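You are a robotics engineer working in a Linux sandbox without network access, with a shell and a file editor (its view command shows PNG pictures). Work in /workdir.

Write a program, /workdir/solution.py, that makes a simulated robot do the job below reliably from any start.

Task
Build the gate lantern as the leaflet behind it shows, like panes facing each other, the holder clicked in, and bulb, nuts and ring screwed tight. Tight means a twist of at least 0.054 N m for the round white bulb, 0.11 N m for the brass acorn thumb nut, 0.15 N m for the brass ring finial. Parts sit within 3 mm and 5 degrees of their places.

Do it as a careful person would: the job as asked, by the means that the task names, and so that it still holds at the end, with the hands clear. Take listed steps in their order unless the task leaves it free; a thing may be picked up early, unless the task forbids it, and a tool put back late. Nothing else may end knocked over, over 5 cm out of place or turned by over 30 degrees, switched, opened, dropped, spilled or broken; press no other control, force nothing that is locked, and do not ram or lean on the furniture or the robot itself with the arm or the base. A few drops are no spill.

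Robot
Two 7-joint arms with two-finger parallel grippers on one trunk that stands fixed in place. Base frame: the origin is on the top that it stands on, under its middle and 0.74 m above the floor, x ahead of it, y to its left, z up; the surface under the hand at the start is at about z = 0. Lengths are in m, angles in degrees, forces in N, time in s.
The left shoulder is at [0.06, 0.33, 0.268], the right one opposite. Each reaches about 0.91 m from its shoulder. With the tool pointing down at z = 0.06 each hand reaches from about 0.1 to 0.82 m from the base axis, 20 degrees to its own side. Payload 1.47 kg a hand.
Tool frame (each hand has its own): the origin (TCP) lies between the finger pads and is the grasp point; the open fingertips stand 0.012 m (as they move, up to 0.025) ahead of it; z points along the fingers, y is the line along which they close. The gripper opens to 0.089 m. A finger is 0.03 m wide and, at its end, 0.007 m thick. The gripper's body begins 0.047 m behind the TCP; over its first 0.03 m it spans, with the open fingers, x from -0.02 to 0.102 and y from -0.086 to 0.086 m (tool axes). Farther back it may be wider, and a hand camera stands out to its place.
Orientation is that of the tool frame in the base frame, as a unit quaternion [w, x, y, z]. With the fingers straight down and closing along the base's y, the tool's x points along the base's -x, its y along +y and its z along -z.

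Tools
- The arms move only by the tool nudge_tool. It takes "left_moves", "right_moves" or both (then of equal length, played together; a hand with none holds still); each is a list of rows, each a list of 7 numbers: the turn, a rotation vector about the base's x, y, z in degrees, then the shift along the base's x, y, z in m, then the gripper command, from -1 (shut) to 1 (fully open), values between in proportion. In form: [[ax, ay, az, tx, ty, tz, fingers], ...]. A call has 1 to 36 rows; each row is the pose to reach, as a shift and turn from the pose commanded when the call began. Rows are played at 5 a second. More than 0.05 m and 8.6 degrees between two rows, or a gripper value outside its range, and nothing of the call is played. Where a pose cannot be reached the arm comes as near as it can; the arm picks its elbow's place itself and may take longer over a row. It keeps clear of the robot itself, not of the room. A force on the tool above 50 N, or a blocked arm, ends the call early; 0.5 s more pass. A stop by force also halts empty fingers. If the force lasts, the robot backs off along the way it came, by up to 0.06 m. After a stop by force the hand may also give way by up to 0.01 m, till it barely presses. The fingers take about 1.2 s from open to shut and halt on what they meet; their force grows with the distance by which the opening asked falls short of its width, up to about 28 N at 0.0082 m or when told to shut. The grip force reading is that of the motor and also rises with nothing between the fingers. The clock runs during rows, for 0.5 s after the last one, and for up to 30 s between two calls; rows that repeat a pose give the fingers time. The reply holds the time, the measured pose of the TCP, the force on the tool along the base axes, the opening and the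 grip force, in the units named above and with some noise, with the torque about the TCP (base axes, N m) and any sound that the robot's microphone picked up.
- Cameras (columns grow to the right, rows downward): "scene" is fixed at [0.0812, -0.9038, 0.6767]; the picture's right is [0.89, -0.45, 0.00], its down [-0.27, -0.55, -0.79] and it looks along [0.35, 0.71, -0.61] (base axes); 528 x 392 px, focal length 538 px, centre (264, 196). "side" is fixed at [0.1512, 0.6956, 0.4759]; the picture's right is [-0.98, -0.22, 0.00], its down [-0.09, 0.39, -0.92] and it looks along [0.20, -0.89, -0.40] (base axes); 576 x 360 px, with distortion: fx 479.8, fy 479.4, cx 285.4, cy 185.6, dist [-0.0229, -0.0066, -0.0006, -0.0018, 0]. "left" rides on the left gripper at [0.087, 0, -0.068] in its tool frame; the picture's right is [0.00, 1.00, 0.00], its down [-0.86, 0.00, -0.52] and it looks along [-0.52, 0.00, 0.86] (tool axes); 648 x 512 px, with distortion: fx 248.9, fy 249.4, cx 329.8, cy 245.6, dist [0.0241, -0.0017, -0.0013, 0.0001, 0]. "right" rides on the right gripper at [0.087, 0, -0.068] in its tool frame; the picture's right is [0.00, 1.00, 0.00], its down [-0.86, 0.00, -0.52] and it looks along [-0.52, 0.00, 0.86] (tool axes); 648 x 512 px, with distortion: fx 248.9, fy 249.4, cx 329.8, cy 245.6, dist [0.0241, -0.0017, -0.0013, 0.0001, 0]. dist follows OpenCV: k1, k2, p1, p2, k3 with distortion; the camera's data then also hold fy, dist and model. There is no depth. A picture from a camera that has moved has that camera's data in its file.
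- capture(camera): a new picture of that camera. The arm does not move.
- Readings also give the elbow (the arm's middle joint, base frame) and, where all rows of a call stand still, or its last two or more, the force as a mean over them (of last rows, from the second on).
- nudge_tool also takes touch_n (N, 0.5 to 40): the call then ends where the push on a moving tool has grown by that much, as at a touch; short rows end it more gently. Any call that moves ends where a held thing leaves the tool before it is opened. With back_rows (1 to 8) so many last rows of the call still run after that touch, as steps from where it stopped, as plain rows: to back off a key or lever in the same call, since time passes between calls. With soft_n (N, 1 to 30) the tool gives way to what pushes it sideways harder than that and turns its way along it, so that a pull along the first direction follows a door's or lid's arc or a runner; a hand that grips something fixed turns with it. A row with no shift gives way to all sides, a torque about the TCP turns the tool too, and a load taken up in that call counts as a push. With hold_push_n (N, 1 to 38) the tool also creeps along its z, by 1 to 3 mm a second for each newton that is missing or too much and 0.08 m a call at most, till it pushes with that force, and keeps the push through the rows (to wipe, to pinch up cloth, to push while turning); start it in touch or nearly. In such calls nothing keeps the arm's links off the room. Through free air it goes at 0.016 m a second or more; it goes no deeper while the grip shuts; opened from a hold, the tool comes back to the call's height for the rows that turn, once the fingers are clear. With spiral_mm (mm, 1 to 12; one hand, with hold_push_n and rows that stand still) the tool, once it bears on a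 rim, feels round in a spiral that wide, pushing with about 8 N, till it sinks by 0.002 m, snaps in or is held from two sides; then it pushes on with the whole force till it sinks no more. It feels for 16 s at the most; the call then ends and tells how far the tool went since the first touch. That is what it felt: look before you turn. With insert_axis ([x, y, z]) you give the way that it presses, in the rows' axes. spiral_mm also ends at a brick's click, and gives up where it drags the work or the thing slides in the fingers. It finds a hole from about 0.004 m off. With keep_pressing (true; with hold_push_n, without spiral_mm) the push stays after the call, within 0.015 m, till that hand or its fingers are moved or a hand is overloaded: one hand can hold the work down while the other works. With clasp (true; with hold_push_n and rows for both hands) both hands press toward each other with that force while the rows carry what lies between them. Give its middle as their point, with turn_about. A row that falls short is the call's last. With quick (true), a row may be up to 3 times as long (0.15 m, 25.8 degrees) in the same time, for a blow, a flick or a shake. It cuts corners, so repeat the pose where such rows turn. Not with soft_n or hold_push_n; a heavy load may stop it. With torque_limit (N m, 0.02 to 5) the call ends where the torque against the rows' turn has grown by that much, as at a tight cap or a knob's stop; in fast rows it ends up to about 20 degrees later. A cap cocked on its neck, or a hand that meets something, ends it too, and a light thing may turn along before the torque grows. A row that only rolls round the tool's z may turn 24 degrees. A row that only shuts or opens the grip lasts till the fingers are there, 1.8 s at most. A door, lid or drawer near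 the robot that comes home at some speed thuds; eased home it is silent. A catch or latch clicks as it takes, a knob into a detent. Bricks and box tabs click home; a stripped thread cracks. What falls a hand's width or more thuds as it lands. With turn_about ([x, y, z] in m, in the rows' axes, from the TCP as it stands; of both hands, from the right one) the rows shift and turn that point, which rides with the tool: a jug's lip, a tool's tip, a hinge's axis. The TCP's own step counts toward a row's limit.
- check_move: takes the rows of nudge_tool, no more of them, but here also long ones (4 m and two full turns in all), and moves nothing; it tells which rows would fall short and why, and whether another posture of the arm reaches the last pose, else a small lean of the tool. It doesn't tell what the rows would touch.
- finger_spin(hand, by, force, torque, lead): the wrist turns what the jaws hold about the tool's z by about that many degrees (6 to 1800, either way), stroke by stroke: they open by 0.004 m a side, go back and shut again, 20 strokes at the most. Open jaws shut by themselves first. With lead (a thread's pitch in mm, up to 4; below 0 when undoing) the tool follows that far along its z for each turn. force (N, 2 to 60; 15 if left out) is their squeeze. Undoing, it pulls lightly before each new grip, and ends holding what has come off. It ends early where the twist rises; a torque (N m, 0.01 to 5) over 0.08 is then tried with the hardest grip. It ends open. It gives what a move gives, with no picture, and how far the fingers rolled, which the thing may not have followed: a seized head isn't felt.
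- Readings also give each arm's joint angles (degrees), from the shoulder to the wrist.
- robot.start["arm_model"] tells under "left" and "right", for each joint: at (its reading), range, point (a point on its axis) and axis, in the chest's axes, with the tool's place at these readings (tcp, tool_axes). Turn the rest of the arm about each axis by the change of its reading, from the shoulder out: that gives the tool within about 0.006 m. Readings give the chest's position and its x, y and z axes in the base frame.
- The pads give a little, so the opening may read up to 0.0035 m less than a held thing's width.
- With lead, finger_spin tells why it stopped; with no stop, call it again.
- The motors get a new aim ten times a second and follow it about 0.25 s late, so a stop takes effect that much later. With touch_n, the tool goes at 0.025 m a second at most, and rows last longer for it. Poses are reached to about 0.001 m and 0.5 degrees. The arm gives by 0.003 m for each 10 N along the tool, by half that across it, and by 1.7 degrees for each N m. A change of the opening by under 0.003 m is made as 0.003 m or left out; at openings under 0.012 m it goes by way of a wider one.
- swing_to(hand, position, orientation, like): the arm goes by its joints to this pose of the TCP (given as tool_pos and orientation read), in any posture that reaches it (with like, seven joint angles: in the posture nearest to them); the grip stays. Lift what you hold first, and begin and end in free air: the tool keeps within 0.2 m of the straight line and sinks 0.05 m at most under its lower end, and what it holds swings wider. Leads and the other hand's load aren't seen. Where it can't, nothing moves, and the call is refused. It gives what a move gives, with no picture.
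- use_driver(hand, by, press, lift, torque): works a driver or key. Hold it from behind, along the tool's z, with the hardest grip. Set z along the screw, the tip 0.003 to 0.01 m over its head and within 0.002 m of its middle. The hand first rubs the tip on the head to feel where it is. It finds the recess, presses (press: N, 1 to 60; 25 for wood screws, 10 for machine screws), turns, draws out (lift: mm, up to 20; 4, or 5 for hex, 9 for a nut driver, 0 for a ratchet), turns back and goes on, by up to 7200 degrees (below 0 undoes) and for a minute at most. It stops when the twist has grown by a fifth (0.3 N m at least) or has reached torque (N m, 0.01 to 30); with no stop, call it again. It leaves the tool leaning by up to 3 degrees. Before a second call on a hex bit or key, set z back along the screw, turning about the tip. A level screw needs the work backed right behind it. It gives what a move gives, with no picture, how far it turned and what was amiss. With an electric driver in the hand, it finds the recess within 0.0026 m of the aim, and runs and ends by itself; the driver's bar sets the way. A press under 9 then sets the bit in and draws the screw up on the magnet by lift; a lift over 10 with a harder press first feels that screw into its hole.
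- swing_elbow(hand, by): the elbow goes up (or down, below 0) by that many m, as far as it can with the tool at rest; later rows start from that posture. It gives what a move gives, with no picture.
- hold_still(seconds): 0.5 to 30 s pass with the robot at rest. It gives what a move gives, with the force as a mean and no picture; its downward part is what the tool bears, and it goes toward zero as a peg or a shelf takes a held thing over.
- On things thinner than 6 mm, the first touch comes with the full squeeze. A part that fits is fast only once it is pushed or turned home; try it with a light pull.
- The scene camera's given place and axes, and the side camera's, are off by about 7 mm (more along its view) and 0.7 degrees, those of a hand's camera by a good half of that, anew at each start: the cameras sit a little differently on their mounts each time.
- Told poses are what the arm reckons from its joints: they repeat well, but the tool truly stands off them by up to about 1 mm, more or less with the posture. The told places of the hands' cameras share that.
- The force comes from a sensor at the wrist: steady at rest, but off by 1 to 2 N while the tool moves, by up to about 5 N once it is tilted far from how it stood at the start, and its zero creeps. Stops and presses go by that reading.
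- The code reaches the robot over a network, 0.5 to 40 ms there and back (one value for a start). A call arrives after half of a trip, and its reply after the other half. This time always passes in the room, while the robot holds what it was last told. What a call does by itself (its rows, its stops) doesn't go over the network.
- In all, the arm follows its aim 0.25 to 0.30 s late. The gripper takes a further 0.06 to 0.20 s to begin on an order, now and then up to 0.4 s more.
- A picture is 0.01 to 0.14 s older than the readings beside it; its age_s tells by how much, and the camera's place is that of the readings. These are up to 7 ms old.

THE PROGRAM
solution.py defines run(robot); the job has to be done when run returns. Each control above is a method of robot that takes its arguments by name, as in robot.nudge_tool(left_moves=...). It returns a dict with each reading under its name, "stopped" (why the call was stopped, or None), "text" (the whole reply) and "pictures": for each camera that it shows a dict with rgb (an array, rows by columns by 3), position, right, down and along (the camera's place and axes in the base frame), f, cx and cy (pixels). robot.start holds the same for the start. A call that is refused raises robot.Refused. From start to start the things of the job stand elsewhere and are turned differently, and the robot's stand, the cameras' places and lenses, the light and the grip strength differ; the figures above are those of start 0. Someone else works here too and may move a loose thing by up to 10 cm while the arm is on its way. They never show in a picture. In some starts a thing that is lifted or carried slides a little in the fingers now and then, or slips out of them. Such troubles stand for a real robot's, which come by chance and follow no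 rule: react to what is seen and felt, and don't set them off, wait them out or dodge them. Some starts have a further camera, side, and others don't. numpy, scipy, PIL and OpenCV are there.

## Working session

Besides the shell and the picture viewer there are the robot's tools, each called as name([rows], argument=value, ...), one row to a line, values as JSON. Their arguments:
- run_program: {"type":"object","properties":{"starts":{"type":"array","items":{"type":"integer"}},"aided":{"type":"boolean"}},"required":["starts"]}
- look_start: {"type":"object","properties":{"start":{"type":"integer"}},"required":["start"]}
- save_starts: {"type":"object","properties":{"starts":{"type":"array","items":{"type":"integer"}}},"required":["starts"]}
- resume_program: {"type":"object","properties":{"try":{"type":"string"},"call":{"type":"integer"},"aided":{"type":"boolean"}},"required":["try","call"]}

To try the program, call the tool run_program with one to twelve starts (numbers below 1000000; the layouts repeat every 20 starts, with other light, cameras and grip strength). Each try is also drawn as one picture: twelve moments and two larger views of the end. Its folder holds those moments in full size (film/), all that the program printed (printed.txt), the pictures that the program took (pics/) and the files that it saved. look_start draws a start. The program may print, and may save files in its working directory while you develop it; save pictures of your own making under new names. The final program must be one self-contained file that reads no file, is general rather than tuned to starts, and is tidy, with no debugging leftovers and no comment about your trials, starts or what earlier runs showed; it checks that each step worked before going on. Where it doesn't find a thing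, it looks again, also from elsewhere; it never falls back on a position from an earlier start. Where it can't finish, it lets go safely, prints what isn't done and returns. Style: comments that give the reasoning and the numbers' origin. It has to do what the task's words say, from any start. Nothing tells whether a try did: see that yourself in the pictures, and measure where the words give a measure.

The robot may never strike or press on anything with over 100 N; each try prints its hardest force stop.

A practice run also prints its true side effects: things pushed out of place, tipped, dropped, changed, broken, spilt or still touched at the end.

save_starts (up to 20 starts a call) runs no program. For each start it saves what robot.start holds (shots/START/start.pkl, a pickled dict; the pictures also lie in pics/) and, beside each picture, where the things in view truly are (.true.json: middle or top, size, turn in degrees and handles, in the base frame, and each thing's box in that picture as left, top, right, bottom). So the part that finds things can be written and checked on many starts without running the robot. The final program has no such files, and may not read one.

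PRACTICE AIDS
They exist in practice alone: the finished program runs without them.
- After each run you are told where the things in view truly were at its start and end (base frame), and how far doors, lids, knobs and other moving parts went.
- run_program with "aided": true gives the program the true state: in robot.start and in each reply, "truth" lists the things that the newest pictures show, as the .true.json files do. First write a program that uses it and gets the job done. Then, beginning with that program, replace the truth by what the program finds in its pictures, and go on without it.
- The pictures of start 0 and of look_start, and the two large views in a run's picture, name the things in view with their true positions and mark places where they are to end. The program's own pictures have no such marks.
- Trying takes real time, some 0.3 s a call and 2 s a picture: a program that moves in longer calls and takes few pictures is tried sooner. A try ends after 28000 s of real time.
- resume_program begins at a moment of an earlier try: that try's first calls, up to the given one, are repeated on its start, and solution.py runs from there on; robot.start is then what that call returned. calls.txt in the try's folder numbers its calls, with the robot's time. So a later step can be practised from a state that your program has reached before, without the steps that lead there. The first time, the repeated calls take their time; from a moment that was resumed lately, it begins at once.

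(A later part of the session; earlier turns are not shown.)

```bash
cd /workdir && cat src/45_grips.py src/50_hand.py src/60_site.py
```

```text
# ---------------------------------------------------------------- where to take hold

ROOMY = 6 * MM      # more clearance than this makes no grip better

# The fingertips' heights over the foot, the width held, the facings that come to the same, and the shift to the side.
# The deeper hold is the safer one; the frame and the disc allow it while they lie on their carriers.
ROUND, SQUARE, FACES = range(0, 360, 15), (0, 90, 180, 270), (90, 270)
HOLDS = {HOLDER: ((27,), 26, ROUND, 0), REFLECTOR: ((30,), 34, ROUND, 0), BULB: ((39, 45), 41, ROUND, 0),
         POST: ((72,), 18, SQUARE, 0), AMBER: ((68,), 3, FACES, 0), OPAL: ((68,), 3, FACES, 0),
         FRAME: ((-5, 1.2), 25, SQUARE, 46.5), NUT: ((2.5,), 17, ROUND, 0), ROOF: ((39,), 26, ROUND, 0),
         DISC: ((-4, 1.5), 48, ROUND, 0), RING: ((21,), 6.9, FACES, 0)}


class Grip:
    """A hold on a part: the tool's pose in the part's frame, the width between the pads, and how wide they come."""

    def __init__(self, tool, width, play=10 * MM, merit=0.0, makeshift=False):
        self.tool, self.width, self.merit, self.makeshift = tool, width, merit, makeshift
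        self.opening = min(max(width + play, 14 * MM), WIDEST)      # under 12 mm the fingers go by way of wider
        self.straight = self

    def reach(self, kind):
        """How far the fingertips go past the part's nearest point."""
        return fingertip(self.opening) - apply(inv(self.tool), kind.skin)[:, 2].min()


def clearance(tool, grip, points):
    """The least distance from the points to the room that the gripper sweeps as it comes along its z and shuts."""
    p = (apply(inv(tool), points) / MM).astype(np.float32)
    p[:, 1] = np.abs(p[:, 1])
    p = p[(p[:, 0] > -70) & (p[:, 0] < 120) & (p[:, 1] < 105) & (p[:, 2] < 38)]
    both = np.array([gripper_boxes(grip.opening), gripper_boxes(grip.width)], np.float32)
    least = 12.0
    for low, high in zip(both[..., ::2].min(0), both[..., 1::2].max(0)):
        near = p[p[:, 2] < high[2] + least]
        if high[1] > 0 and len(near):
            gap = np.maximum(np.maximum(low * [1, 1, 0] - [0, 0, 1e3] - near, near - high), 0)
            least = min(least, np.sqrt((gap * gap).sum(1).min()))
    return least * MM


def fitting_grips(kind, leans=(0,)):
    """Holds with the tool along the part's axis, as it is to be put in. At the ends of the arm's reach the tool
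    leans about the pads' line; their lower corners then stay as high as before, and come nearer to the part."""
    tips, width, facings, aside = HOLDS[kind]
    for tip, facing, side, play in itertools.product(tips, facings, {aside, -aside}, (12, 7)):
        for lean in leans:
            along = np.sign(lean) * min(abs(lean) / 3, 7)
            T = pose(down(facing)[:, 1] * side * MM + Z * tip * MM, down(facing) @ turn(Y, lean))
            T = raised(T @ pose(X * along * MM), (15 - abs(along)) * np.sin(np.radians(abs(lean))) * MM)
            merit = 0.3 * (play - 12) - 0.1 * abs(lean) - 0.4 * (tip - tips[0])
            grip = Grip(backed(T, fingertip(width * MM)), width * MM, play * MM, merit * MM)
            grip.straight = straight = straight if lean else grip
            yield grip


def passing_grips(thing):
    """Holds from above on a part that does not stand, for passing it to the other hand. The pads close across its
    axis and must meet it along a line, or it would swivel between them. Leaning the tool keeps a finger off what
    lies close by; with the camera towards the foot, the other hand has most room."""
    kind = thing.kind
    rolls = (0,) if kind in (POST, *PANES) else (0, -12, 12, -24, 24)
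    depths = (0.6, 4.5) if kind in PANES else (2.5, 4.5, 7)     # of the fingertips, past the part's axis
    for flip, lean, roll in itertools.product((0, 180), (0, -15, 15, -30, 30), rolls):
        R = turn(Z, roll) @ thing.T[:3, :3].T @ down(heading(thing.T[:3, 2]) + flip) @ turn(Y, lean)
        for height, depth in itertools.product(np.arange(-9 * MM, kind.height / 2, 3 * MM), depths):
            tip = pose(Z * height + R[:, 2] * depth * MM, R)
            x, y, ahead = apply(inv(tip), kind.skin).T / MM
            half = np.abs(y[(np.abs(x) < 16.5) & (ahead < 1.5)]).max(initial=0)
            met = kind.skin[(np.abs(x) < 14.5) & (ahead < -1) & (np.abs(y) > half - 0.5), 2]
            if len(met) and np.ptp(met) > 6 * MM:
                merit = 0.2 * min(np.ptp(met) / MM, 20) + 0.4 * depth - 0.04 * (abs(lean) + abs(roll)) + flip / 90
                for play in (12, 7, 4):
                    yield Grip(backed(tip, fingertip(2 * half * MM)), 2 * half * MM, play * MM, (merit - 12 / play) * MM)


def righting_grips(thing):
    """A lying nut is too small for two hands. It is held with its foot at the pads' end that is away from the camera,
    so that the tool can lean over and set it down."""
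    for roll, depth, play in itertools.product((0, -15, 15), (4.5, 6.5), (12, 7)):
        R = turn(Z, roll) @ thing.T[:3, :3].T @ down(heading(thing.T[:3, 2]))
        tool = backed(pose((15 * Z + depth * R[:, 2]) * MM, R), fingertip(17 * MM))
        yield Grip(tool, 17 * MM, play * MM, (0.3 * play + depth - 0.1 * abs(roll)) * MM)


def makeshift_grips(thing):
    """Holds from above that serve only to move a part to where it can be taken properly. The pads close round its
    bulk, best where it is narrowest, and reach 6 mm past its widest line if the ground allows."""
    skin, bulk = thing.skin, apply(thing.T, thing.kind.bulk)
    for facing, along in itertools.product(range(0, 360, 10), (0, -8, 8)):
        T = pose(bulk, down(facing)) @ pose(X * along * MM)
        x, y, z = apply(inv(T), skin).T
        y, z = y[np.abs(x) < 14 * MM], z[np.abs(x) < 14 * MM]
        if len(y) and np.ptp(y) < WIDEST - 6 * MM:
            widest = max(z[side > side.max() - 0.5 * MM].min() for side in (y, -y))
            depth = min(widest + 6 * MM, z.min() + 45 * MM, bulk[2] - skin[:, 2].min() - 1 * MM)
            tool = inv(thing.T) @ T @ pose([0, (y.min() + y.max()) / 2, depth - fingertip(np.ptp(y))])
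            for play in (12, 6):
                yield Grip(tool, np.ptp(y), play * MM, (0.3 * play - 0.2 * abs(along)) * MM - 0.5 * np.ptp(y), makeshift=True)


def taking_over(kind, first):
    """The holds with which a second hand can take a part from the first, and the room between the two hands,
    whichever of them comes or goes. With their pads crossed, each hand sets the part straight in one way."""
    for grip in fitting_grips(kind):
        if abs(grip.tool[:3, 1] @ first.tool[:3, 1]) < (0.6 if kind.period else 0.14):
            room = min(clearance(a.tool, a, apply(b.tool, gripper_points(b.width))) for a, b in ((grip, first), (first, grip)))
            if room > 3 * MM:
                yield grip, min(room, ROOMY)


# ---------------------------------------------------------------- one arm

class Trouble(Exception):
    """A step went wrong in a way that a fresh look and another attempt may mend."""


class Hand:
    """Rows count from the commanded pose, which is never told, so it is kept here as aim.
    Poses are those that the hand camera's place implies: they scatter less than the tool's readings."""

    def __init__(self, robot, name, hands):
        self.robot, self.name, self.hands = robot, name, hands
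        self.side = 1 if name == 'left' else -1
        self.shoulder = np.array(robot.start['arm_model'][name]['point'][0][:2]) + robot.start['chest position'][:2]
        self.mount, self.wood, self.bias = np.eye(4), None, np.zeros(3)
        self.read(robot.start)
        self.aim, self.command = self.T, WIDEST
        self.load = None

    def read(self, reply):
        w, x, y, z = reply[self.name + '_orientation']
        self.T = pose(reply[self.name + '_tool_pos'] + self.bias, Rotation.from_quat([x, y, z, w]).as_matrix())
        self.force = np.array(reply[self.name + '_wrist_force'])
        self.moment = np.array(reply[self.name + '_moment'])
        self.opening = reply[self.name + '_opening']
        self.elbow = reply[self.name + '_elbow'][2]

    def call(self, tool, **arguments):
        try:
            self.reply = getattr(self.robot, tool)(**arguments)
        except self.robot.Refused as refusal:
            raise Trouble(f'{tool} was refused: {refusal}')
        for hand in self.hands:
            hand.read(self.reply)
        return self.reply

    @property
    def p(self):
        return self.T[:3, 3]

    def azimuth(self, p):
        return heading(p[:2] - self.shoulder)

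    def roll(self, T):
        """The wrist's turn from the middle of its range, where the camera points away from the shoulder."""
        return wrap(lean_and_facing(T[:3, :3])[1] - self.azimuth(T[:3, 3]))

    def strain(self, T):
        """0 for an easy pose; over 1 near the end of the wrist's turn (150 degrees) or of the reach: the wrist gets
        0.69 m from the shoulder, and, with the elbow folded, within 0.15 m of it only at a height of 0.3 m.
        With the camera towards the trunk, it has to stay 35 mm farther out."""
        wrist, roll = T[:3, 3] - 0.215 * T[:3, 2], self.roll(T)
        out, least = np.linalg.norm(wrist[:2] - self.shoulder), 0.21 + 0.035 * ramp(roll * self.side, 30, 90)
        return max((roll / 150) ** 4, (out / 0.69) ** 16, (least / (out + 0.62 * (wrist[2] - 0.215))) ** 12)

    def rows(self, poses):
        fingers = float(np.clip(2 * self.command / WIDEST - 1, -1, 1))
        return [[*map(float, rotvec(T[:3, :3] @ self.aim[:3, :3].T)), *map(float, T[:3, 3] - self.aim[:3, 3]), fingers]
                for T in poses]

    def play(self, poses, **options):
        """Run through the poses; returns why that stopped early, or None."""
        for k in range(0, len(poses), 36):
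            part = poses[k:k + 36]
            reply = self.call('nudge_tool', **{self.name + '_moves': self.rows(part)}, **options)
            self.aim = self.T if reply['stopped'] else part[-1]
            self.check_load()
            if reply['stopped']:
                return reply['stopped']
        return None

    def check_load(self):
        load = self.load
        if load and self.opening < max(load.grip.width - 4.5 * MM, 0.4 * load.grip.width):
            self.load = None
            raise Trouble(f'the {load.kind.name} slipped out of the fingers')

    def line(self, start, goal, step=0.045):
        """Poses from start to goal; the wrist turns the way that keeps it inside its range."""
        (lean0, _), (lean1, _) = lean_and_facing(start[:3, :3]), lean_and_facing(goal[:3, :3])
        p0, p1, roll0, roll1 = start[:3, 3], goal[:3, 3], self.roll(start), self.roll(goal)
        if abs(wrap(roll1 - roll0)) < 30:
            roll1 = roll0 + wrap(roll1 - roll0)
        spin = roll1 - roll0 + wrap(self.azimuth(p1) - self.azimuth(p0))
        n = int(np.ceil(max(np.linalg.norm(p1 - p0) / step, (abs(spin) + np.linalg.norm(lean1 - lean0)) / 8, 1)))
        return [pose(p0 + s * (p1 - p0), turn(lean0 + s * (lean1 - lean0), 1) @ down(self.azimuth(p0) + roll0 + s * spin))
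                for s in np.arange(1, n + 1) / n]

    def go(self, *goals, step=0.045):
        """Move through free air, and make sure that the hand got there. It lags, so corners are given twice.
        A long way is broken by halts at which the elbow is seen to."""
        poses = []
        for goal in goals:
            poses += poses[-1:] + self.line(poses[-1] if poses else self.aim, goal, step)
        first, *others = np.array_split(poses, len(poses) // 13 + 1)
        stop = self.play(first)
        for part in others:
            stop = stop or self.lift_elbow() or self.play(part)
        if stop or np.linalg.norm(self.p - goals[-1][:3, 3]) > 4 * MM or apart(self.T, goals[-1]) > 2:
            self.aim = self.T
            raise Trouble(f'the {self.name} hand did not get to {goals[-1][:3, 3].round(3)}: {stop}')

    def feel(self, *legs, touch=4.0):
        """Move by legs of (goal, step for each row) till something is touched; True if so."""
        poses = []
        for goal, step in legs:
            poses += self.line(poses[-1] if poses else self.aim, goal, step)
        return self.play(poses, touch_n=touch) is not None

    def press(self, line, most=30):
        """Push down along the vertical through a pose, some 3 N more at each step, till a catch is heard.
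        The arm's give also carries the tool sideways and tips it, so each step takes that back."""
        zero, clicked = self.force[2], False
        for _ in range(20):
            error = (line[:3, 3] - self.p) * [1, 1, 0]
            self.play([pose(self.aim[:3, 3] + error - 2 * MM * Z, line[:3, :3] @ self.T[:3, :3].T @ self.aim[:3, :3])])
            pushed_home, clicked = clicked, clicked or 'snap' in self.reply['text'] or 'click' in self.reply['text']
            if pushed_home or self.force[2] - zero > most:
                break
        self.play([raised(line, self.p[2] - line[2, 3])] * 2)
        return clicked

    def lift_elbow(self):
        """Left to itself the elbow sinks from its top height of 0.56 m, towards the trunk or the furniture behind."""
        if self.elbow < 0.47:
            self.call('swing_elbow', hand=self.name, by=0.56 - self.elbow)
            self.check_load()

    def wait(self, T):
        """Come to rest at this pose."""
        self.play([T] * 3)

    def fingers(self, opening):
        self.command = opening
        self.play([self.aim])

    def squeeze(self, width):
        """The fingers give their whole force when asked for 9 mm less than the width."""
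        self.fingers(width - 9 * MM if width > 22 * MM else 0)

    def look(self):
        view = View(self.robot.capture(camera=self.name)['pictures'][self.name], self.mount, self.opening)
        view.wood = self.wood
        self.bias = self.bias + view.tool[:3, 3] - self.p
        self.aim = self.T = view.tool
        return view


# ---------------------------------------------------------------- what stands where

class Seat:
    """A part's place on the base (mm). At entry above it the part first meets its guide; at caught it is on it.
    window is how far off it may be there and still go on; centre names a part with play that it sits on."""

    def __init__(self, kind, x, y, z, entry, caught, yaw=0, window=(1, 1), centre=None):
        self.kind, self.T, self.centre = kind, pose(np.array([x, y, z]) * MM, turn(Z, yaw)), centre
        self.entry, self.caught, self.window = entry * MM, caught * MM, np.array(window) * MM


HOME = 2.2 * MM         # parts that are home are seen within 1 mm of their height; the task allows 3 mm
CORNERS = [(ROD, ROD), (ROD, -ROD), (-ROD, -ROD), (-ROD, ROD)]
FRAME_TOP = DECK + 95 + 6
# In the leaflet's order.
SEATS = [Seat(HOLDER, 0, 0, DECK, 14, 10.5),
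         Seat(REFLECTOR, 0, 0, DECK, 45, 8, window=(1.5, 1.5)),
         Seat(BULB, 0, 0, DECK + 27, 18, 11),
         *(Seat(POST, x, y, DECK, 110, 105) for x, y in CORNERS),
         *(Seat(AMBER, 0, y, DECK + 6, 89, 85, 90, (0.9, 0.55)) for y in (ROD, -ROD)),
         *(Seat(OPAL, x, 0, DECK + 6, 89, 85, 0, (0.9, 0.55)) for x in (ROD, -ROD)),
         Seat(FRAME, 0, 0, FRAME_TOP - 6, 15, 11),
         *(Seat(NUT, x, y, FRAME_TOP, 9, 7.9) for x, y in CORNERS),
         Seat(ROOF, 0, 0, FRAME_TOP - 6, 6.7, 3, window=(1.2, 1.2), centre=FRAME),
         Seat(DISC, 0, 0, FRAME_TOP + 46, 17, 12, centre=ROOF),
         Seat(RING, 0, 0, FRAME_TOP + 57.3, 7.5, 7, centre=ROOF)]


class Thread:
    """Pitch (mm) and turns; the twists (N m) that mean seated and tight; the degrees a row and those of the last turn."""

    def __init__(self, pitch, turns, seated, tight, pace, last):
        self.pitch, self.length = pitch * MM, turns * pitch * MM
        self.seated, self.tight, self.pace, self.last = seated, tight, pace, last


THREADS = {BULB: Thread(2.7, 3, 0.05, 0.054, 2, 4), NUT: Thread(0.8, 6, 0.07, 0.11, 3, 120), RING: Thread(0.8, 6, 0.08, 0.15, 1.5, 6)}

# Large and plain things come first: their footprints are then barred to the others.
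SEARCH_ORDER = (FRAME, ROOF, POST, DISC, AMBER, BULB, OPAL, HOLDER, REFLECTOR, RING, NUT)
# What carries a part at the start stays behind: a rack, two blocks, a peg.
CARRIERS = {AMBER: box(-9, 9, -32, 32, 0, 22), OPAL: box(-9, 9, -32, 32, 0, 22),
            POST: lathe([(2, 0), (2, 35), (0, 35)], 8), FRAME: box(-17, 17, 37, 56, -16, 0) + box(-17, 17, -56, -37, -16, 0),
            DISC: lathe([(3, -10), (3, 14), (0, 14)]) + lathe([(14, -10), (14, 0), (0, 0)])}


class Site:
    def __init__(self, survey, base_pose):
        self.filled, self.loose = {}, []
        self.board, self.half = survey.board()
        self.lantern = Thing(BASE, base_pose)
        # The leaflet leans back from 15 mm behind the board, 0.56 m for each m of height.
        z, y = np.meshgrid(np.arange(0, 0.27, 0.008), np.arange(-self.half[1], self.half[1], 0.008))
        self.fixtures = apply(self.board, np.c_[self.half[0] + 0.015 + 0.56 * z.ravel(), y.ravel(), z.ravel() - BOARD])
        self.grid = survey.grid
        self.plugs = survey.vote('vivid', 6 * MM) > 0.4

    def beyond_board(self, points):
        """How far each point lies outside the board's edges, across its depth and its length."""
        return np.abs(apply(inv(self.board), points)[..., :2]) - self.half

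    def ground(self, near):
        """Points on what lies flat round a place: the bare top, the board, and leads' plugs, as high as the board."""
        close = np.abs(self.grid - near[:2]).max(2) < 55 * MM
        points = np.c_[self.grid[close], np.zeros(close.sum())]
        pins = ndimage.binary_dilation(self.plugs, iterations=4)       # bare metal, 8 mm long and 8 mm up
        points[:, 2] = np.where((self.beyond_board(points).max(1) < 1 * MM) | self.plugs[close], BOARD, pins[close] * 8 * MM)
        return points

    def obstacles(self, near, but=None):
        points = np.concatenate([self.fixtures, self.lantern.skin] + [t.skin for t in self.loose if t is not but])
        return points[np.linalg.norm(points[:, :2] - near[:2], axis=1) < 0.22]

    @property
    def top(self):
        return self.lantern.skin[:, 2].max()

    def wanted(self, kind):
        return sum(seat.kind is kind and seat not in self.filled for seat in SEATS)

    def find_lantern(self, survey):
        """The base is loose too. It looks the same every quarter turn, so the least turn is taken."""
        lantern = self.lantern
        for guess in [lantern] + pick_out(survey.find(BASE)):
            yaw = heading(lantern.T[:3, 0])
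            T = pose(guess.T[:3, 3], turn(Z, yaw + wrap(heading(guess.T[:3, 0]) - yaw, 90)))
            seen = refine(Thing(lantern.kind, T), best_views(survey.views, guess), 6, (-4, -2, 0, 2, 4))
            if seen.merit > LIKE:
                lantern.T = seen.T
                return
        raise Trouble('the base is not in sight')

    def on_guide(self, views):
        """The best match for the next part anywhere on its guide, or on top of it."""
        seat = next(seat for seat in SEATS if seat not in self.filled)
        kind, home, blockers = seat.kind, self.lantern.T @ self.place(seat), [self.lantern.mesh]
        yaws = np.arange(0, 180, 10) if kind is RING else (-8, -4, 0, 4, 8) if kind.period else (0,)
        heights = np.r_[np.arange(0, min(seat.entry, 20 * MM), 2 * MM), seat.entry - 1 * MM]
        tries = [raised(home, height) @ pose(R=turn(Z, yaw)) for height in heights for yaw in yaws]
        shifts = patch(8, 1)
        scores = np.array([likeness(kind.mesh, T, views, shifts, blockers) for T in tries])
        i, j = np.unravel_index(scores.argmax(), scores.shape)
        T = shifted(tries[i], shifts[j])
        T = fit(kind.mesh, T, views, T, (2, 2, 2, 2, 2, 4 if kind.period else 0.01), blockers, reaches=(3, 2, 1.5, 1.5))
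        thing = Thing(kind, T, likeness(kind.mesh, T, views, blockers=blockers)[0])
        print('  on guide', kind.name, ((T - home)[:3, 3] / MM).round(1), round(apart(T, home), 1), round(thing.merit, 2))
        return [thing] if thing.merit > LIKE else []

    def take_stock(self, survey, rivals=(), upset=False):
        """Find all parts that are not yet built in. At first they are on the board, or the finial just beside it.
        After trouble they may have fallen over; and what is not on the board is sought on the bare top."""
        flat = np.dstack([survey.grid, np.zeros(survey.grid.shape[:2])])
        leaflet = apply(inv(self.board), flat)[..., 0] > self.half[0] + 15 * MM
        off_board = self.beyond_board(flat).max(-1)
        self.loose = []
        for kind in filter(self.wanted, SEARCH_ORDER):
            count, others, rests = self.wanted(kind), [self.lantern] + self.loose, kind.rests + upset * kind.falls
            matches = survey.find(kind, count, others, leaflet | (off_board > (50 if kind is RING else 10 * upset) * MM), rests)
            matches += [thing for thing in rivals if thing.kind is kind]
            if len(pick_out(matches, count)) < count:
                lower = sorted({(tilt, -BOARD / MM) for tilt, _ in rests})
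                matches += pick_out(survey.find(kind, count, others, leaflet | (off_board < 0), lower), count - len(pick_out(matches, count)))
            self.loose += pick_out(matches, count)
        print('  stock', [(t.kind.name[:4], float(round(t.merit, 2)), *([] if t.upright else ['lying'])) for t in self.loose])

    def height_over(self, seat, thing):
        """How far up the seat's guide the thing is; infinite if it is not on it."""
        T = inv(self.lantern.T @ self.place(seat)) @ thing.T
        askew = max(angle_between(T[:3, 2], Z), 0 if thing.kind in THREADS or not thing.kind.period
                    else abs(wrap(heading(T[:3, 0]), thing.kind.period)))
        return T[2, 3] if np.linalg.norm(T[:2, 3]) < 2.6 * MM and askew < (8 if thing.kind in THREADS else 4) else np.inf

    def part_for(self, seat):
        """One that is on the lantern already, else a well seen one near the robot."""
        things = [thing for thing in self.loose if thing.kind is seat.kind]
        if not things:
            raise Trouble(f'no {seat.kind.name} is in sight')
        return max(things, key=lambda thing: (np.linalg.norm((thing.T - self.lantern.T)[:2, 3]) < 0.08,
                                              min(thing.merit, 0.5) - 0.1 * thing.middle[0]))

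    def note_carriers(self, survey):
        stands = pick_out(survey.find(STAND, 1, [self.lantern] + [t for t in self.loose if t.kind is not BULB]))
        carriers = [apply(pose(t.T[:3, 3], turn(Z, wrap(heading(t.T[:3, 0]), t.kind.period or 360))), CARRIERS[t.kind].skin())
                    for t in self.loose if t.kind in CARRIERS]
        self.fixtures = np.concatenate([self.fixtures, *(stand.skin for stand in stands), *carriers])

    def free_spots(self, size, near):
        """Places on the board for a thing of this radius, first near ones with room for the fingers.
        The gripper's body is wider, and needs 30 mm more from what is tall."""
        places = apply(self.board, patch(400, 10))
        places = places[self.beyond_board(places).max(1) < -size - 5 * MM]
        points = np.concatenate([self.fixtures, self.lantern.skin] + [t.skin for t in self.loose])
        low, tall = (cKDTree(p[:, :2]).query(places[:, :2])[0] for p in (points, points[points[:, 2] > 0.06]))
        room = np.minimum(np.minimum(low, tall - 0.03), size + 0.035)
        return places[np.argsort(0.05 * np.linalg.norm(places - near, axis=1) - room)]

    def place(self, seat):
        """The seat's pose on the base, shifted with the part that it sits on."""
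        return shifted(seat.T, sum((T[:3, 3] * [1, 1, 0] for other, T in self.filled.items() if other.kind is seat.centre), 0))

    def fill(self, seat, T):
        """Add the part to the lantern's model, level and home, but shifted and turned as in this pose on the base."""
        self.filled[seat] = T = pose([*T[:2, 3], seat.T[2, 3]], turn(Z, heading(T[:3, 0])))
        self.lantern = Thing(self.lantern.kind.joined(seat.kind, T), self.lantern.T)
```

```bash
cd /workdir && sed -n 1,290p src/70_builder.py
```

```text
# ---------------------------------------------------------------- the work

STROKE = 145       # the wrist turns this far to either side while screwing; its joint ends at 175 degrees


class Load:
    """A part in a hand: its pose in the tool's frame, and the pose in which it can be put back.
    Once it is on its guide, it is safer let go of than pulled off."""

    def __init__(self, kind, grip, home):
        self.kind, self.grip, self.T, self.home = kind, grip, inv(grip.tool), home
        self.stood = home is not None and Thing(kind, home).upright
        self.on_guide = False


class Builder:
    def __init__(self, robot):
        self.hands = []
        self.hands += [Hand(robot, name, self.hands) for name in ('right', 'left')]
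        self.site, self.misses = None, []

    def other(self, hand):
        return self.hands[hand is self.hands[0]]

    # ---- getting about

    def travel(self, hand, goal):
        """Up, over everything on the board, and down. Empty fingers leave and come along their own length."""
        top = self.site.top if self.site else BOARD + ROD_TOP * MM
        points = gripper_points(0.03)
        if hand.load:
            points = np.r_[points, apply(hand.load.T, hand.load.kind.skin)]
        level = top + max(-(points @ T[2, :3]).min() for T in (hand.aim, goal)) + 25 * MM
        along_tool = [T[2, 2] < -0.8 and not hand.load for T in (hand.aim, goal)]
        hand.go(*[backed(T, (T[2, 3] - level) / T[2, 2]) if along else raised(T, level - T[2, 3])
                  for T, along in zip((hand.aim, goal), along_tool) if T[2, 3] < level - 2 * MM], goal)
        hand.lift_elbow()

    def park(self, hand):
        rest = pose([0.3, 0.47 * hand.side, 0.3], down(0))
        if np.linalg.norm(hand.p - rest[:3, 3]) > 0.02:
            self.travel(hand, rest)

    # ---- looking

    def overview(self, hand):
        """Pictures of this hand's half of the work top; the camera looks down and back under the hand."""
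        self.park(self.other(hand))
        hand.command, views = WIDEST, []
        for x, y, facing in ((0.4, 0.4, 0), (0.3, 0.28, -90), (0.4, 0.22, 0), (0.45, 0.12, -90), (0.4, 0.02, 0)):
            self.travel(hand, pose([x, y * hand.side, 0.26], down(facing * hand.side)))
            views.append(hand.look())
        return views

    def look_round(self, hand, lantern):
        """Pictures of the lantern from four sides."""
        self.park(self.other(hand))
        centre, views = np.r_[lantern.T[:2, 3], lantern.skin[:, 2].max() + 0.05], []
        for roll in (-135, -45, 45, 135):
            self.travel(hand, pose(centre, down(hand.azimuth(centre) + roll)))
            views.append(hand.look())
        return views

    def get_bearings(self):
        """Look over the work top, find the base, learn from it how the cameras sit, then find the parts."""
        views = {hand: self.overview(hand) for hand in self.hands}
        for hand, own in views.items():
            hand.wood = wood_colour(own)
            for view in own:
                view.wood = hand.wood
        # Till the cameras' mounts are known, outlines fit less well.
        base = next(iter(pick_out(Survey(sum(views.values(), [])).find(BASE), least=LIKE / 2)), None)
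        if not base:
            raise Trouble('the base is not in sight')
        for hand, own in reversed(views.items()):
            own += self.look_round(hand, base)
            hand.mount, error = calibrate(own[-4:], base)
            print(hand.name, 'mount', (hand.mount[:3, 3] / MM).round(2), rotvec(hand.mount[:3, :3]).round(2), error, base.merit)
            for view in own:
                view.remount(hand.mount)
            base = refine(base, own[-4:], 10)
            if base.merit < LIKE:
                raise Trouble('the pictures of the base disagree')
        survey = Survey(sum(views.values(), []))
        self.site = Site(survey, pose(base.T[:3, 3], turn(Z, wrap(heading(base.T[:3, 0]), 90))))
        self.site.take_stock(survey)
        self.site.note_carriers(survey)

    def sight_lantern(self, view, blockers=()):
        """The base is loose, and each arm errs in its own way: so it is found anew in the picture at hand."""
        lantern = self.site.lantern
        shifts = patch(3, 0.75)
        T = pose([*lantern.T[:2, 3], BOARD], turn(Z, heading(lantern.T[:3, 0])))
        T = shifted(T, shifts[likeness(lantern.kind.mesh, T, [view], shifts, blockers).argmax()])
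        T = fit(lantern.kind.mesh, T, [view], raised(T, 0.06), (2, 2, 0.4, 0.06, 0.06, 1.5), blockers, reaches=(3, 2, 1.5, 1.5))
        merit = likeness(lantern.kind.mesh, T, [view], blockers=blockers)[0]
        print('  lantern', (T[:3, 3] / MM).round(2), rotvec(T[:3, :3]).round(2), round(merit, 2))
        if merit < LIKE:
            raise Trouble('the base is not where it was')
        lantern.T = T

    def sight_load(self, hand, view):
        """Between the pads a part can slide; and unless it stood when taken, it may be pitched about their line. One picture
        tells little along its line of sight, so a slide is looked for only along the fingers, and must fit clearly better."""
        load, pads = hand.load, view.tool @ pose(Z * 0.015)
        mesh, spread = load.kind.mesh, (1, 0.3, 0.4, 0.3, 0.7, 0.5 if load.kind.period else 0.01)
        slides = np.outer(np.arange(-4, 13) * MM, pads[:3, 2])
        pitches = np.arange(1) if load.stood else np.arange(-12, 13, 2)
        turned = [moved(view.tool @ load.T, np.r_[0, 0, 0, 0, pitch, 0], pads) for pitch in pitches]
        scores = np.array([likeness(mesh, T, [view], slides, held_in=view) for T in turned]) - 0.004 * np.abs(pitches)[:, None]
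        i, j = np.unravel_index(scores.argmax(), scores.shape)
        fits = [fit(mesh, T, [view], pads, spread, held_in=view) for T in (view.tool @ load.T, shifted(turned[i], slides[j]))]
        merits = [likeness(mesh, T, [view], held_in=view)[0] for T in fits]
        T = fits[int(merits[1] > merits[0] + 0.05)]
        change = inv(view.tool) @ T @ inv(load.T)
        print('  load', ((inv(view.tool) @ T - load.T)[:3, 3] / MM).round(2), rotvec(change[:3, :3]).round(2), np.round(merits, 2), pitches[i], j - 4)
        load.T = inv(view.tool) @ T

    # ---- taking a part

    def options(self, thing, grips):
        """Hands and grips, first those with the most room round the fingers and the easiest pose. The hand on the
        part's side of the lantern has the first choice, and a hand that is already in place keeps to its plan."""
        around, ground = self.site.obstacles(thing.middle, but=thing), self.site.ground(thing.middle)
        own = self.hands[int(thing.middle[1] > self.site.lantern.T[1, 3])]
        options = []
        for grip in grips:
            tool = thing.T @ grip.tool
            below = min(clearance(tool, grip, ground), 3 * MM)
            room = below and min(clearance(tool, grip, around), ROOMY)
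            for hand in self.hands:
                if min(below, room) > 0.4 * MM and hand.strain(tool) < 1:
                    ready = np.linalg.norm(hand.p - tool[:3, 3]) < 0.1 and apart(hand.T, tool) < 6
                    ease = 3 * (hand is own) + 1.5 * ready - 4 * hand.strain(tool) - 3 * self.missed(tool)
                    options.append((room + 1.5 * below + grip.merit + ease * MM, hand, grip))
                    grip.note = round(room / MM, 1), round(below / MM, 1), round(hand.strain(tool), 2)
        return [option[1:] for option in sorted(options, key=lambda option: -option[0])]

    def choose(self, thing):
        kind = thing.kind
        if thing.upright:
            proper = iter(self.options(thing, fitting_grips(kind, (0, -8, 8, -16, 16, -24, 24))))
        elif kind is NUT:
            proper = iter(self.options(thing, righting_grips(thing)))
        else:
            proper = (option for option in self.options(thing, passing_grips(thing)) if any(taking_over(kind, option[1])))
        option = next(proper, None) or next(iter(self.options(thing, makeshift_grips(thing))), None)
        if not option:
            raise Trouble(f'there is no way to take hold of the {kind.name}')
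        hand, grip = option
        print('  grip', hand.name, *grip.note, 'makeshift' * grip.makeshift, round(hand.roll(thing.T @ grip.tool)), round((grip.opening - grip.width) / MM), (grip.tool[:3, 3] / MM).round(1), (thing.T @ grip.tool)[:3, 2].round(2), grip.tool[:3, 0].round(2))
        return option

    @contextmanager
    def trying(self, tool):
        """A grasp that ends in trouble stays on the list of misses."""
        self.misses.append(tool)
        yield
        self.misses.pop()

    def missed(self, tool):
        """How often a grasp like this one has come to nothing."""
        return sum(np.linalg.norm(T[:3, 3] - tool[:3, 3]) < 4 * MM and apart(T, tool) < 10 for T in self.misses)

    def close_in(self, thing):
        """Hover over the part and find it anew from there; returns the hand and grip, planned on that picture."""
        kind, looked = thing.kind, []
        for _ in range(4):
            hand, grip = self.choose(thing)
            hover = backed(thing.T @ grip.tool, grip.reach(kind) + 12 * MM)
            if hand in looked and apart(hand.T, hover) < 20 and np.linalg.norm(hand.p - hover[:3, 3]) < 25 * MM:
                return hand, grip
            self.park(self.other(hand))
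            wider = Grip(grip.tool, grip.opening, min(0.02, max(0.06 - grip.opening, 0)))      # for a free view
            roomy = clearance(hover, wider, self.site.obstacles(thing.middle, but=thing)) > 4 * MM
            hand.command = wider.opening if roomy else grip.opening
            with self.trying(thing.T @ grip.tool):
                self.travel(hand, hover)
            yaws = (-4, -2, 0, 2, 4) if kind.period or not thing.upright else (0,)
            seen = refine(thing, [hand.look()], 5, yaws, [self.site.lantern.mesh])
            print('  seen', ((seen.T - thing.T)[:3, 3] / MM).round(1), rotvec(seen.T[:3, :3] @ thing.T[:3, :3].T).round(1), round(seen.merit, 2))
            if seen.merit < LIKE:
                raise Trouble(f'the {kind.name} is not where it was')
            thing.T, looked = seen.T, [hand]
        raise Trouble(f'the pictures of the {kind.name} disagree')

    def take_hold(self, thing):
        hand, grip = self.close_in(thing)
        goal = thing.T @ grip.tool
        hover = backed(goal, grip.reach(thing.kind) + 10 * MM)
        hand.command = grip.opening
        with self.trying(goal):
            hand.go(hover, hover)
            if hand.feel((goal, 5 * MM)) or np.linalg.norm(hand.p - goal[:3, 3]) > 3 * MM:
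                raise Trouble(f'the fingers did not get round the {thing.kind.name}')
            self.close_on(hand, Load(thing.kind, grip, thing.T))
        self.site.loose.remove(thing)
        return hand

    def close_on(self, hand, load, slack=1.5 * MM):
        hand.squeeze(load.grip.width)
        if not max(load.grip.width - 4 * MM, 1 * MM) < hand.opening < load.grip.width + slack:
            raise Trouble(f'the fingers did not close on the {load.kind.name}')
        hand.load = load

    def fetch(self, thing):
        """Returns the hand that holds the part the way that it is to be put in."""
        kind, bore_to_beat = thing.kind, WIDE_BORE
        for _ in range(5):
            hand = self.take_hold(thing)
            hand.go(raised(hand.aim, 0.03), step=0.008)
            if hand.load.grip.makeshift:
                # What lies across the line from the shoulder can be taken either way round.
                roll, across = hand.roll(hand.T), hand.azimuth(hand.p) + 90 - heading(thing.T[:3, 2])
                yaw = 0 if thing.upright else wrap(roll + across, 180) - roll
                thing = self.set_down(hand, self.open_place(hand, moved(thing.T, np.r_[0, 0, 0, 0, 0, yaw], pose(thing.middle))))
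            elif thing.upright:
                return hand
            elif kind is NUT:
                # Let go of 33 degrees off upright, it rights itself; it would topple from about 48.
                leaning = pose(hand.p, down(hand.azimuth(hand.p)) @ turn(Y, 90 - 33))
                thing = self.set_down(hand, self.open_place(hand, leaning @ hand.load.T))
                thing.T = pose([*thing.middle[:2], BOARD])
            else:
                grip, T, view = self.offer(hand)
                # A lying holder's ends differ only in their bores, which are best told apart face on.
                if kind is HOLDER: print('  mouth', mouth(view, T), bore_to_beat)
                if kind is not HOLDER or mouth(view, T) > bore_to_beat:
                    return self.take_over(hand, grip, T)
                bore_to_beat = mouth(view, T)
                self.withdraw(self.other(hand))
                thing = self.set_down(hand, self.open_place(hand, thing.T))
                thing.T = thing.T @ pose(Z * kind.height, turn(Y, 180))
        raise Trouble(f'the {kind.name} cannot be taken the right way')

    def open_place(self, hand, T):
        """A pose for the part in hand like T, as seen from the shoulder, but on a free spot of the board in easy reach."""
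        load, thing = hand.load, Thing(hand.load.kind, T)
        lowest = np.r_[thing.middle[:2], thing.skin[:, 2].min()]
        for spot in self.site.free_spots(np.linalg.norm((thing.skin - lowest)[:, :2], axis=1).max(), lowest):
            place = pose(spot, turn(Z, hand.azimuth(spot) - hand.azimuth(lowest))) @ shifted(T, -lowest)
            tool = place @ inv(load.T)
            if (hand.strain(tool) < 1 and hand.strain(pose(spot, down(hand.azimuth(spot)))) < 0.3
                    and clearance(tool, load.grip, self.site.obstacles(spot)) > ROOMY):
                return place
        raise Trouble(f'there is no room to put the {load.kind.name} down')

    def set_down(self, hand, T):
        goal, thing = T @ inv(hand.load.T), Thing(hand.load.kind, T)
        self.travel(hand, raised(goal, 0.035))
        hand.feel((raised(goal, 12 * MM), 5 * MM), (raised(goal, -8 * MM), 1.5 * MM), touch=3)
        self.let_go(hand)
        self.site.loose.append(thing)
        return thing

    def offer(self, giver):
        """The two tools meet in an upright V, each from its own side. Returns the other hand's grip, and the part's
        pose as that hand sees it, with the picture."""
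        taker, load = self.other(giver), giver.load
        kind = load.kind
        ways = load.grip.tool[:3, 2], -Z
        across, under = unit(ways[0] - ways[1]), unit(ways[0] + ways[1])
        R = np.array([-giver.side * Y, -Z, giver.side * X]).T @ np.array([across, under, np.cross(across, under)])
        place = pose([0.36, 0, self.site.top + 0.11], R)
        self.travel(giver, place @ load.grip.tool)
        self.sight_load(giver, giver.look())
        grip = max(taking_over(kind, load.grip), key=lambda o: o[1] + o[0].merit - 4 * MM * taker.strain(place @ o[0].tool))[0]
        over = grip.reach(kind) + 12 * MM
        taker.command = min(grip.opening + 0.02, 0.06)
        taker.go(backed(place @ grip.tool, over + 0.08), backed(place @ grip.tool, over))
        view, fingers = taker.look(), [gripper_mesh(giver.opening).at(giver.T)]
        T, shifts = giver.T @ load.T, patch(4, 1) @ place[:3, :3].T
        T = shifted(T, shifts[likeness(kind.mesh, T, [view], shifts, fingers).argmax()])
        T = fit(kind.mesh, T, [view], giver.T @ pose(Z * 0.015), (1.5, 1.5, 1.5, 5 if kind.period else 0.5, 5, 0.5), fingers)
        print('  offered', ((T - giver.T @ load.T)[:3, 3] / MM).round(1), rotvec(giver.T[:3, :3].T @ T[:3, :3] @ load.T[:3, :3].T).round(1), likeness(kind.mesh, T, [view], blockers=fingers))
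        return grip, T, view

    def take_over(self, giver, grip, T):
        taker, load = self.other(giver), giver.load
        taker.command = grip.opening
        taker.go(*[backed(T @ grip.tool, grip.reach(load.kind) + 12 * MM)] * 2)
        if taker.feel((T @ grip.tool, 5 * MM)):
            raise Trouble(f'the fingers met something by the {load.kind.name}')
        self.close_on(taker, Load(load.kind, grip, None), slack=4 * MM)      # the part may sit askew till the giver lets go
        giver.load = None
        giver.fingers(load.grip.opening)
        self.withdraw(giver)
        return taker
```

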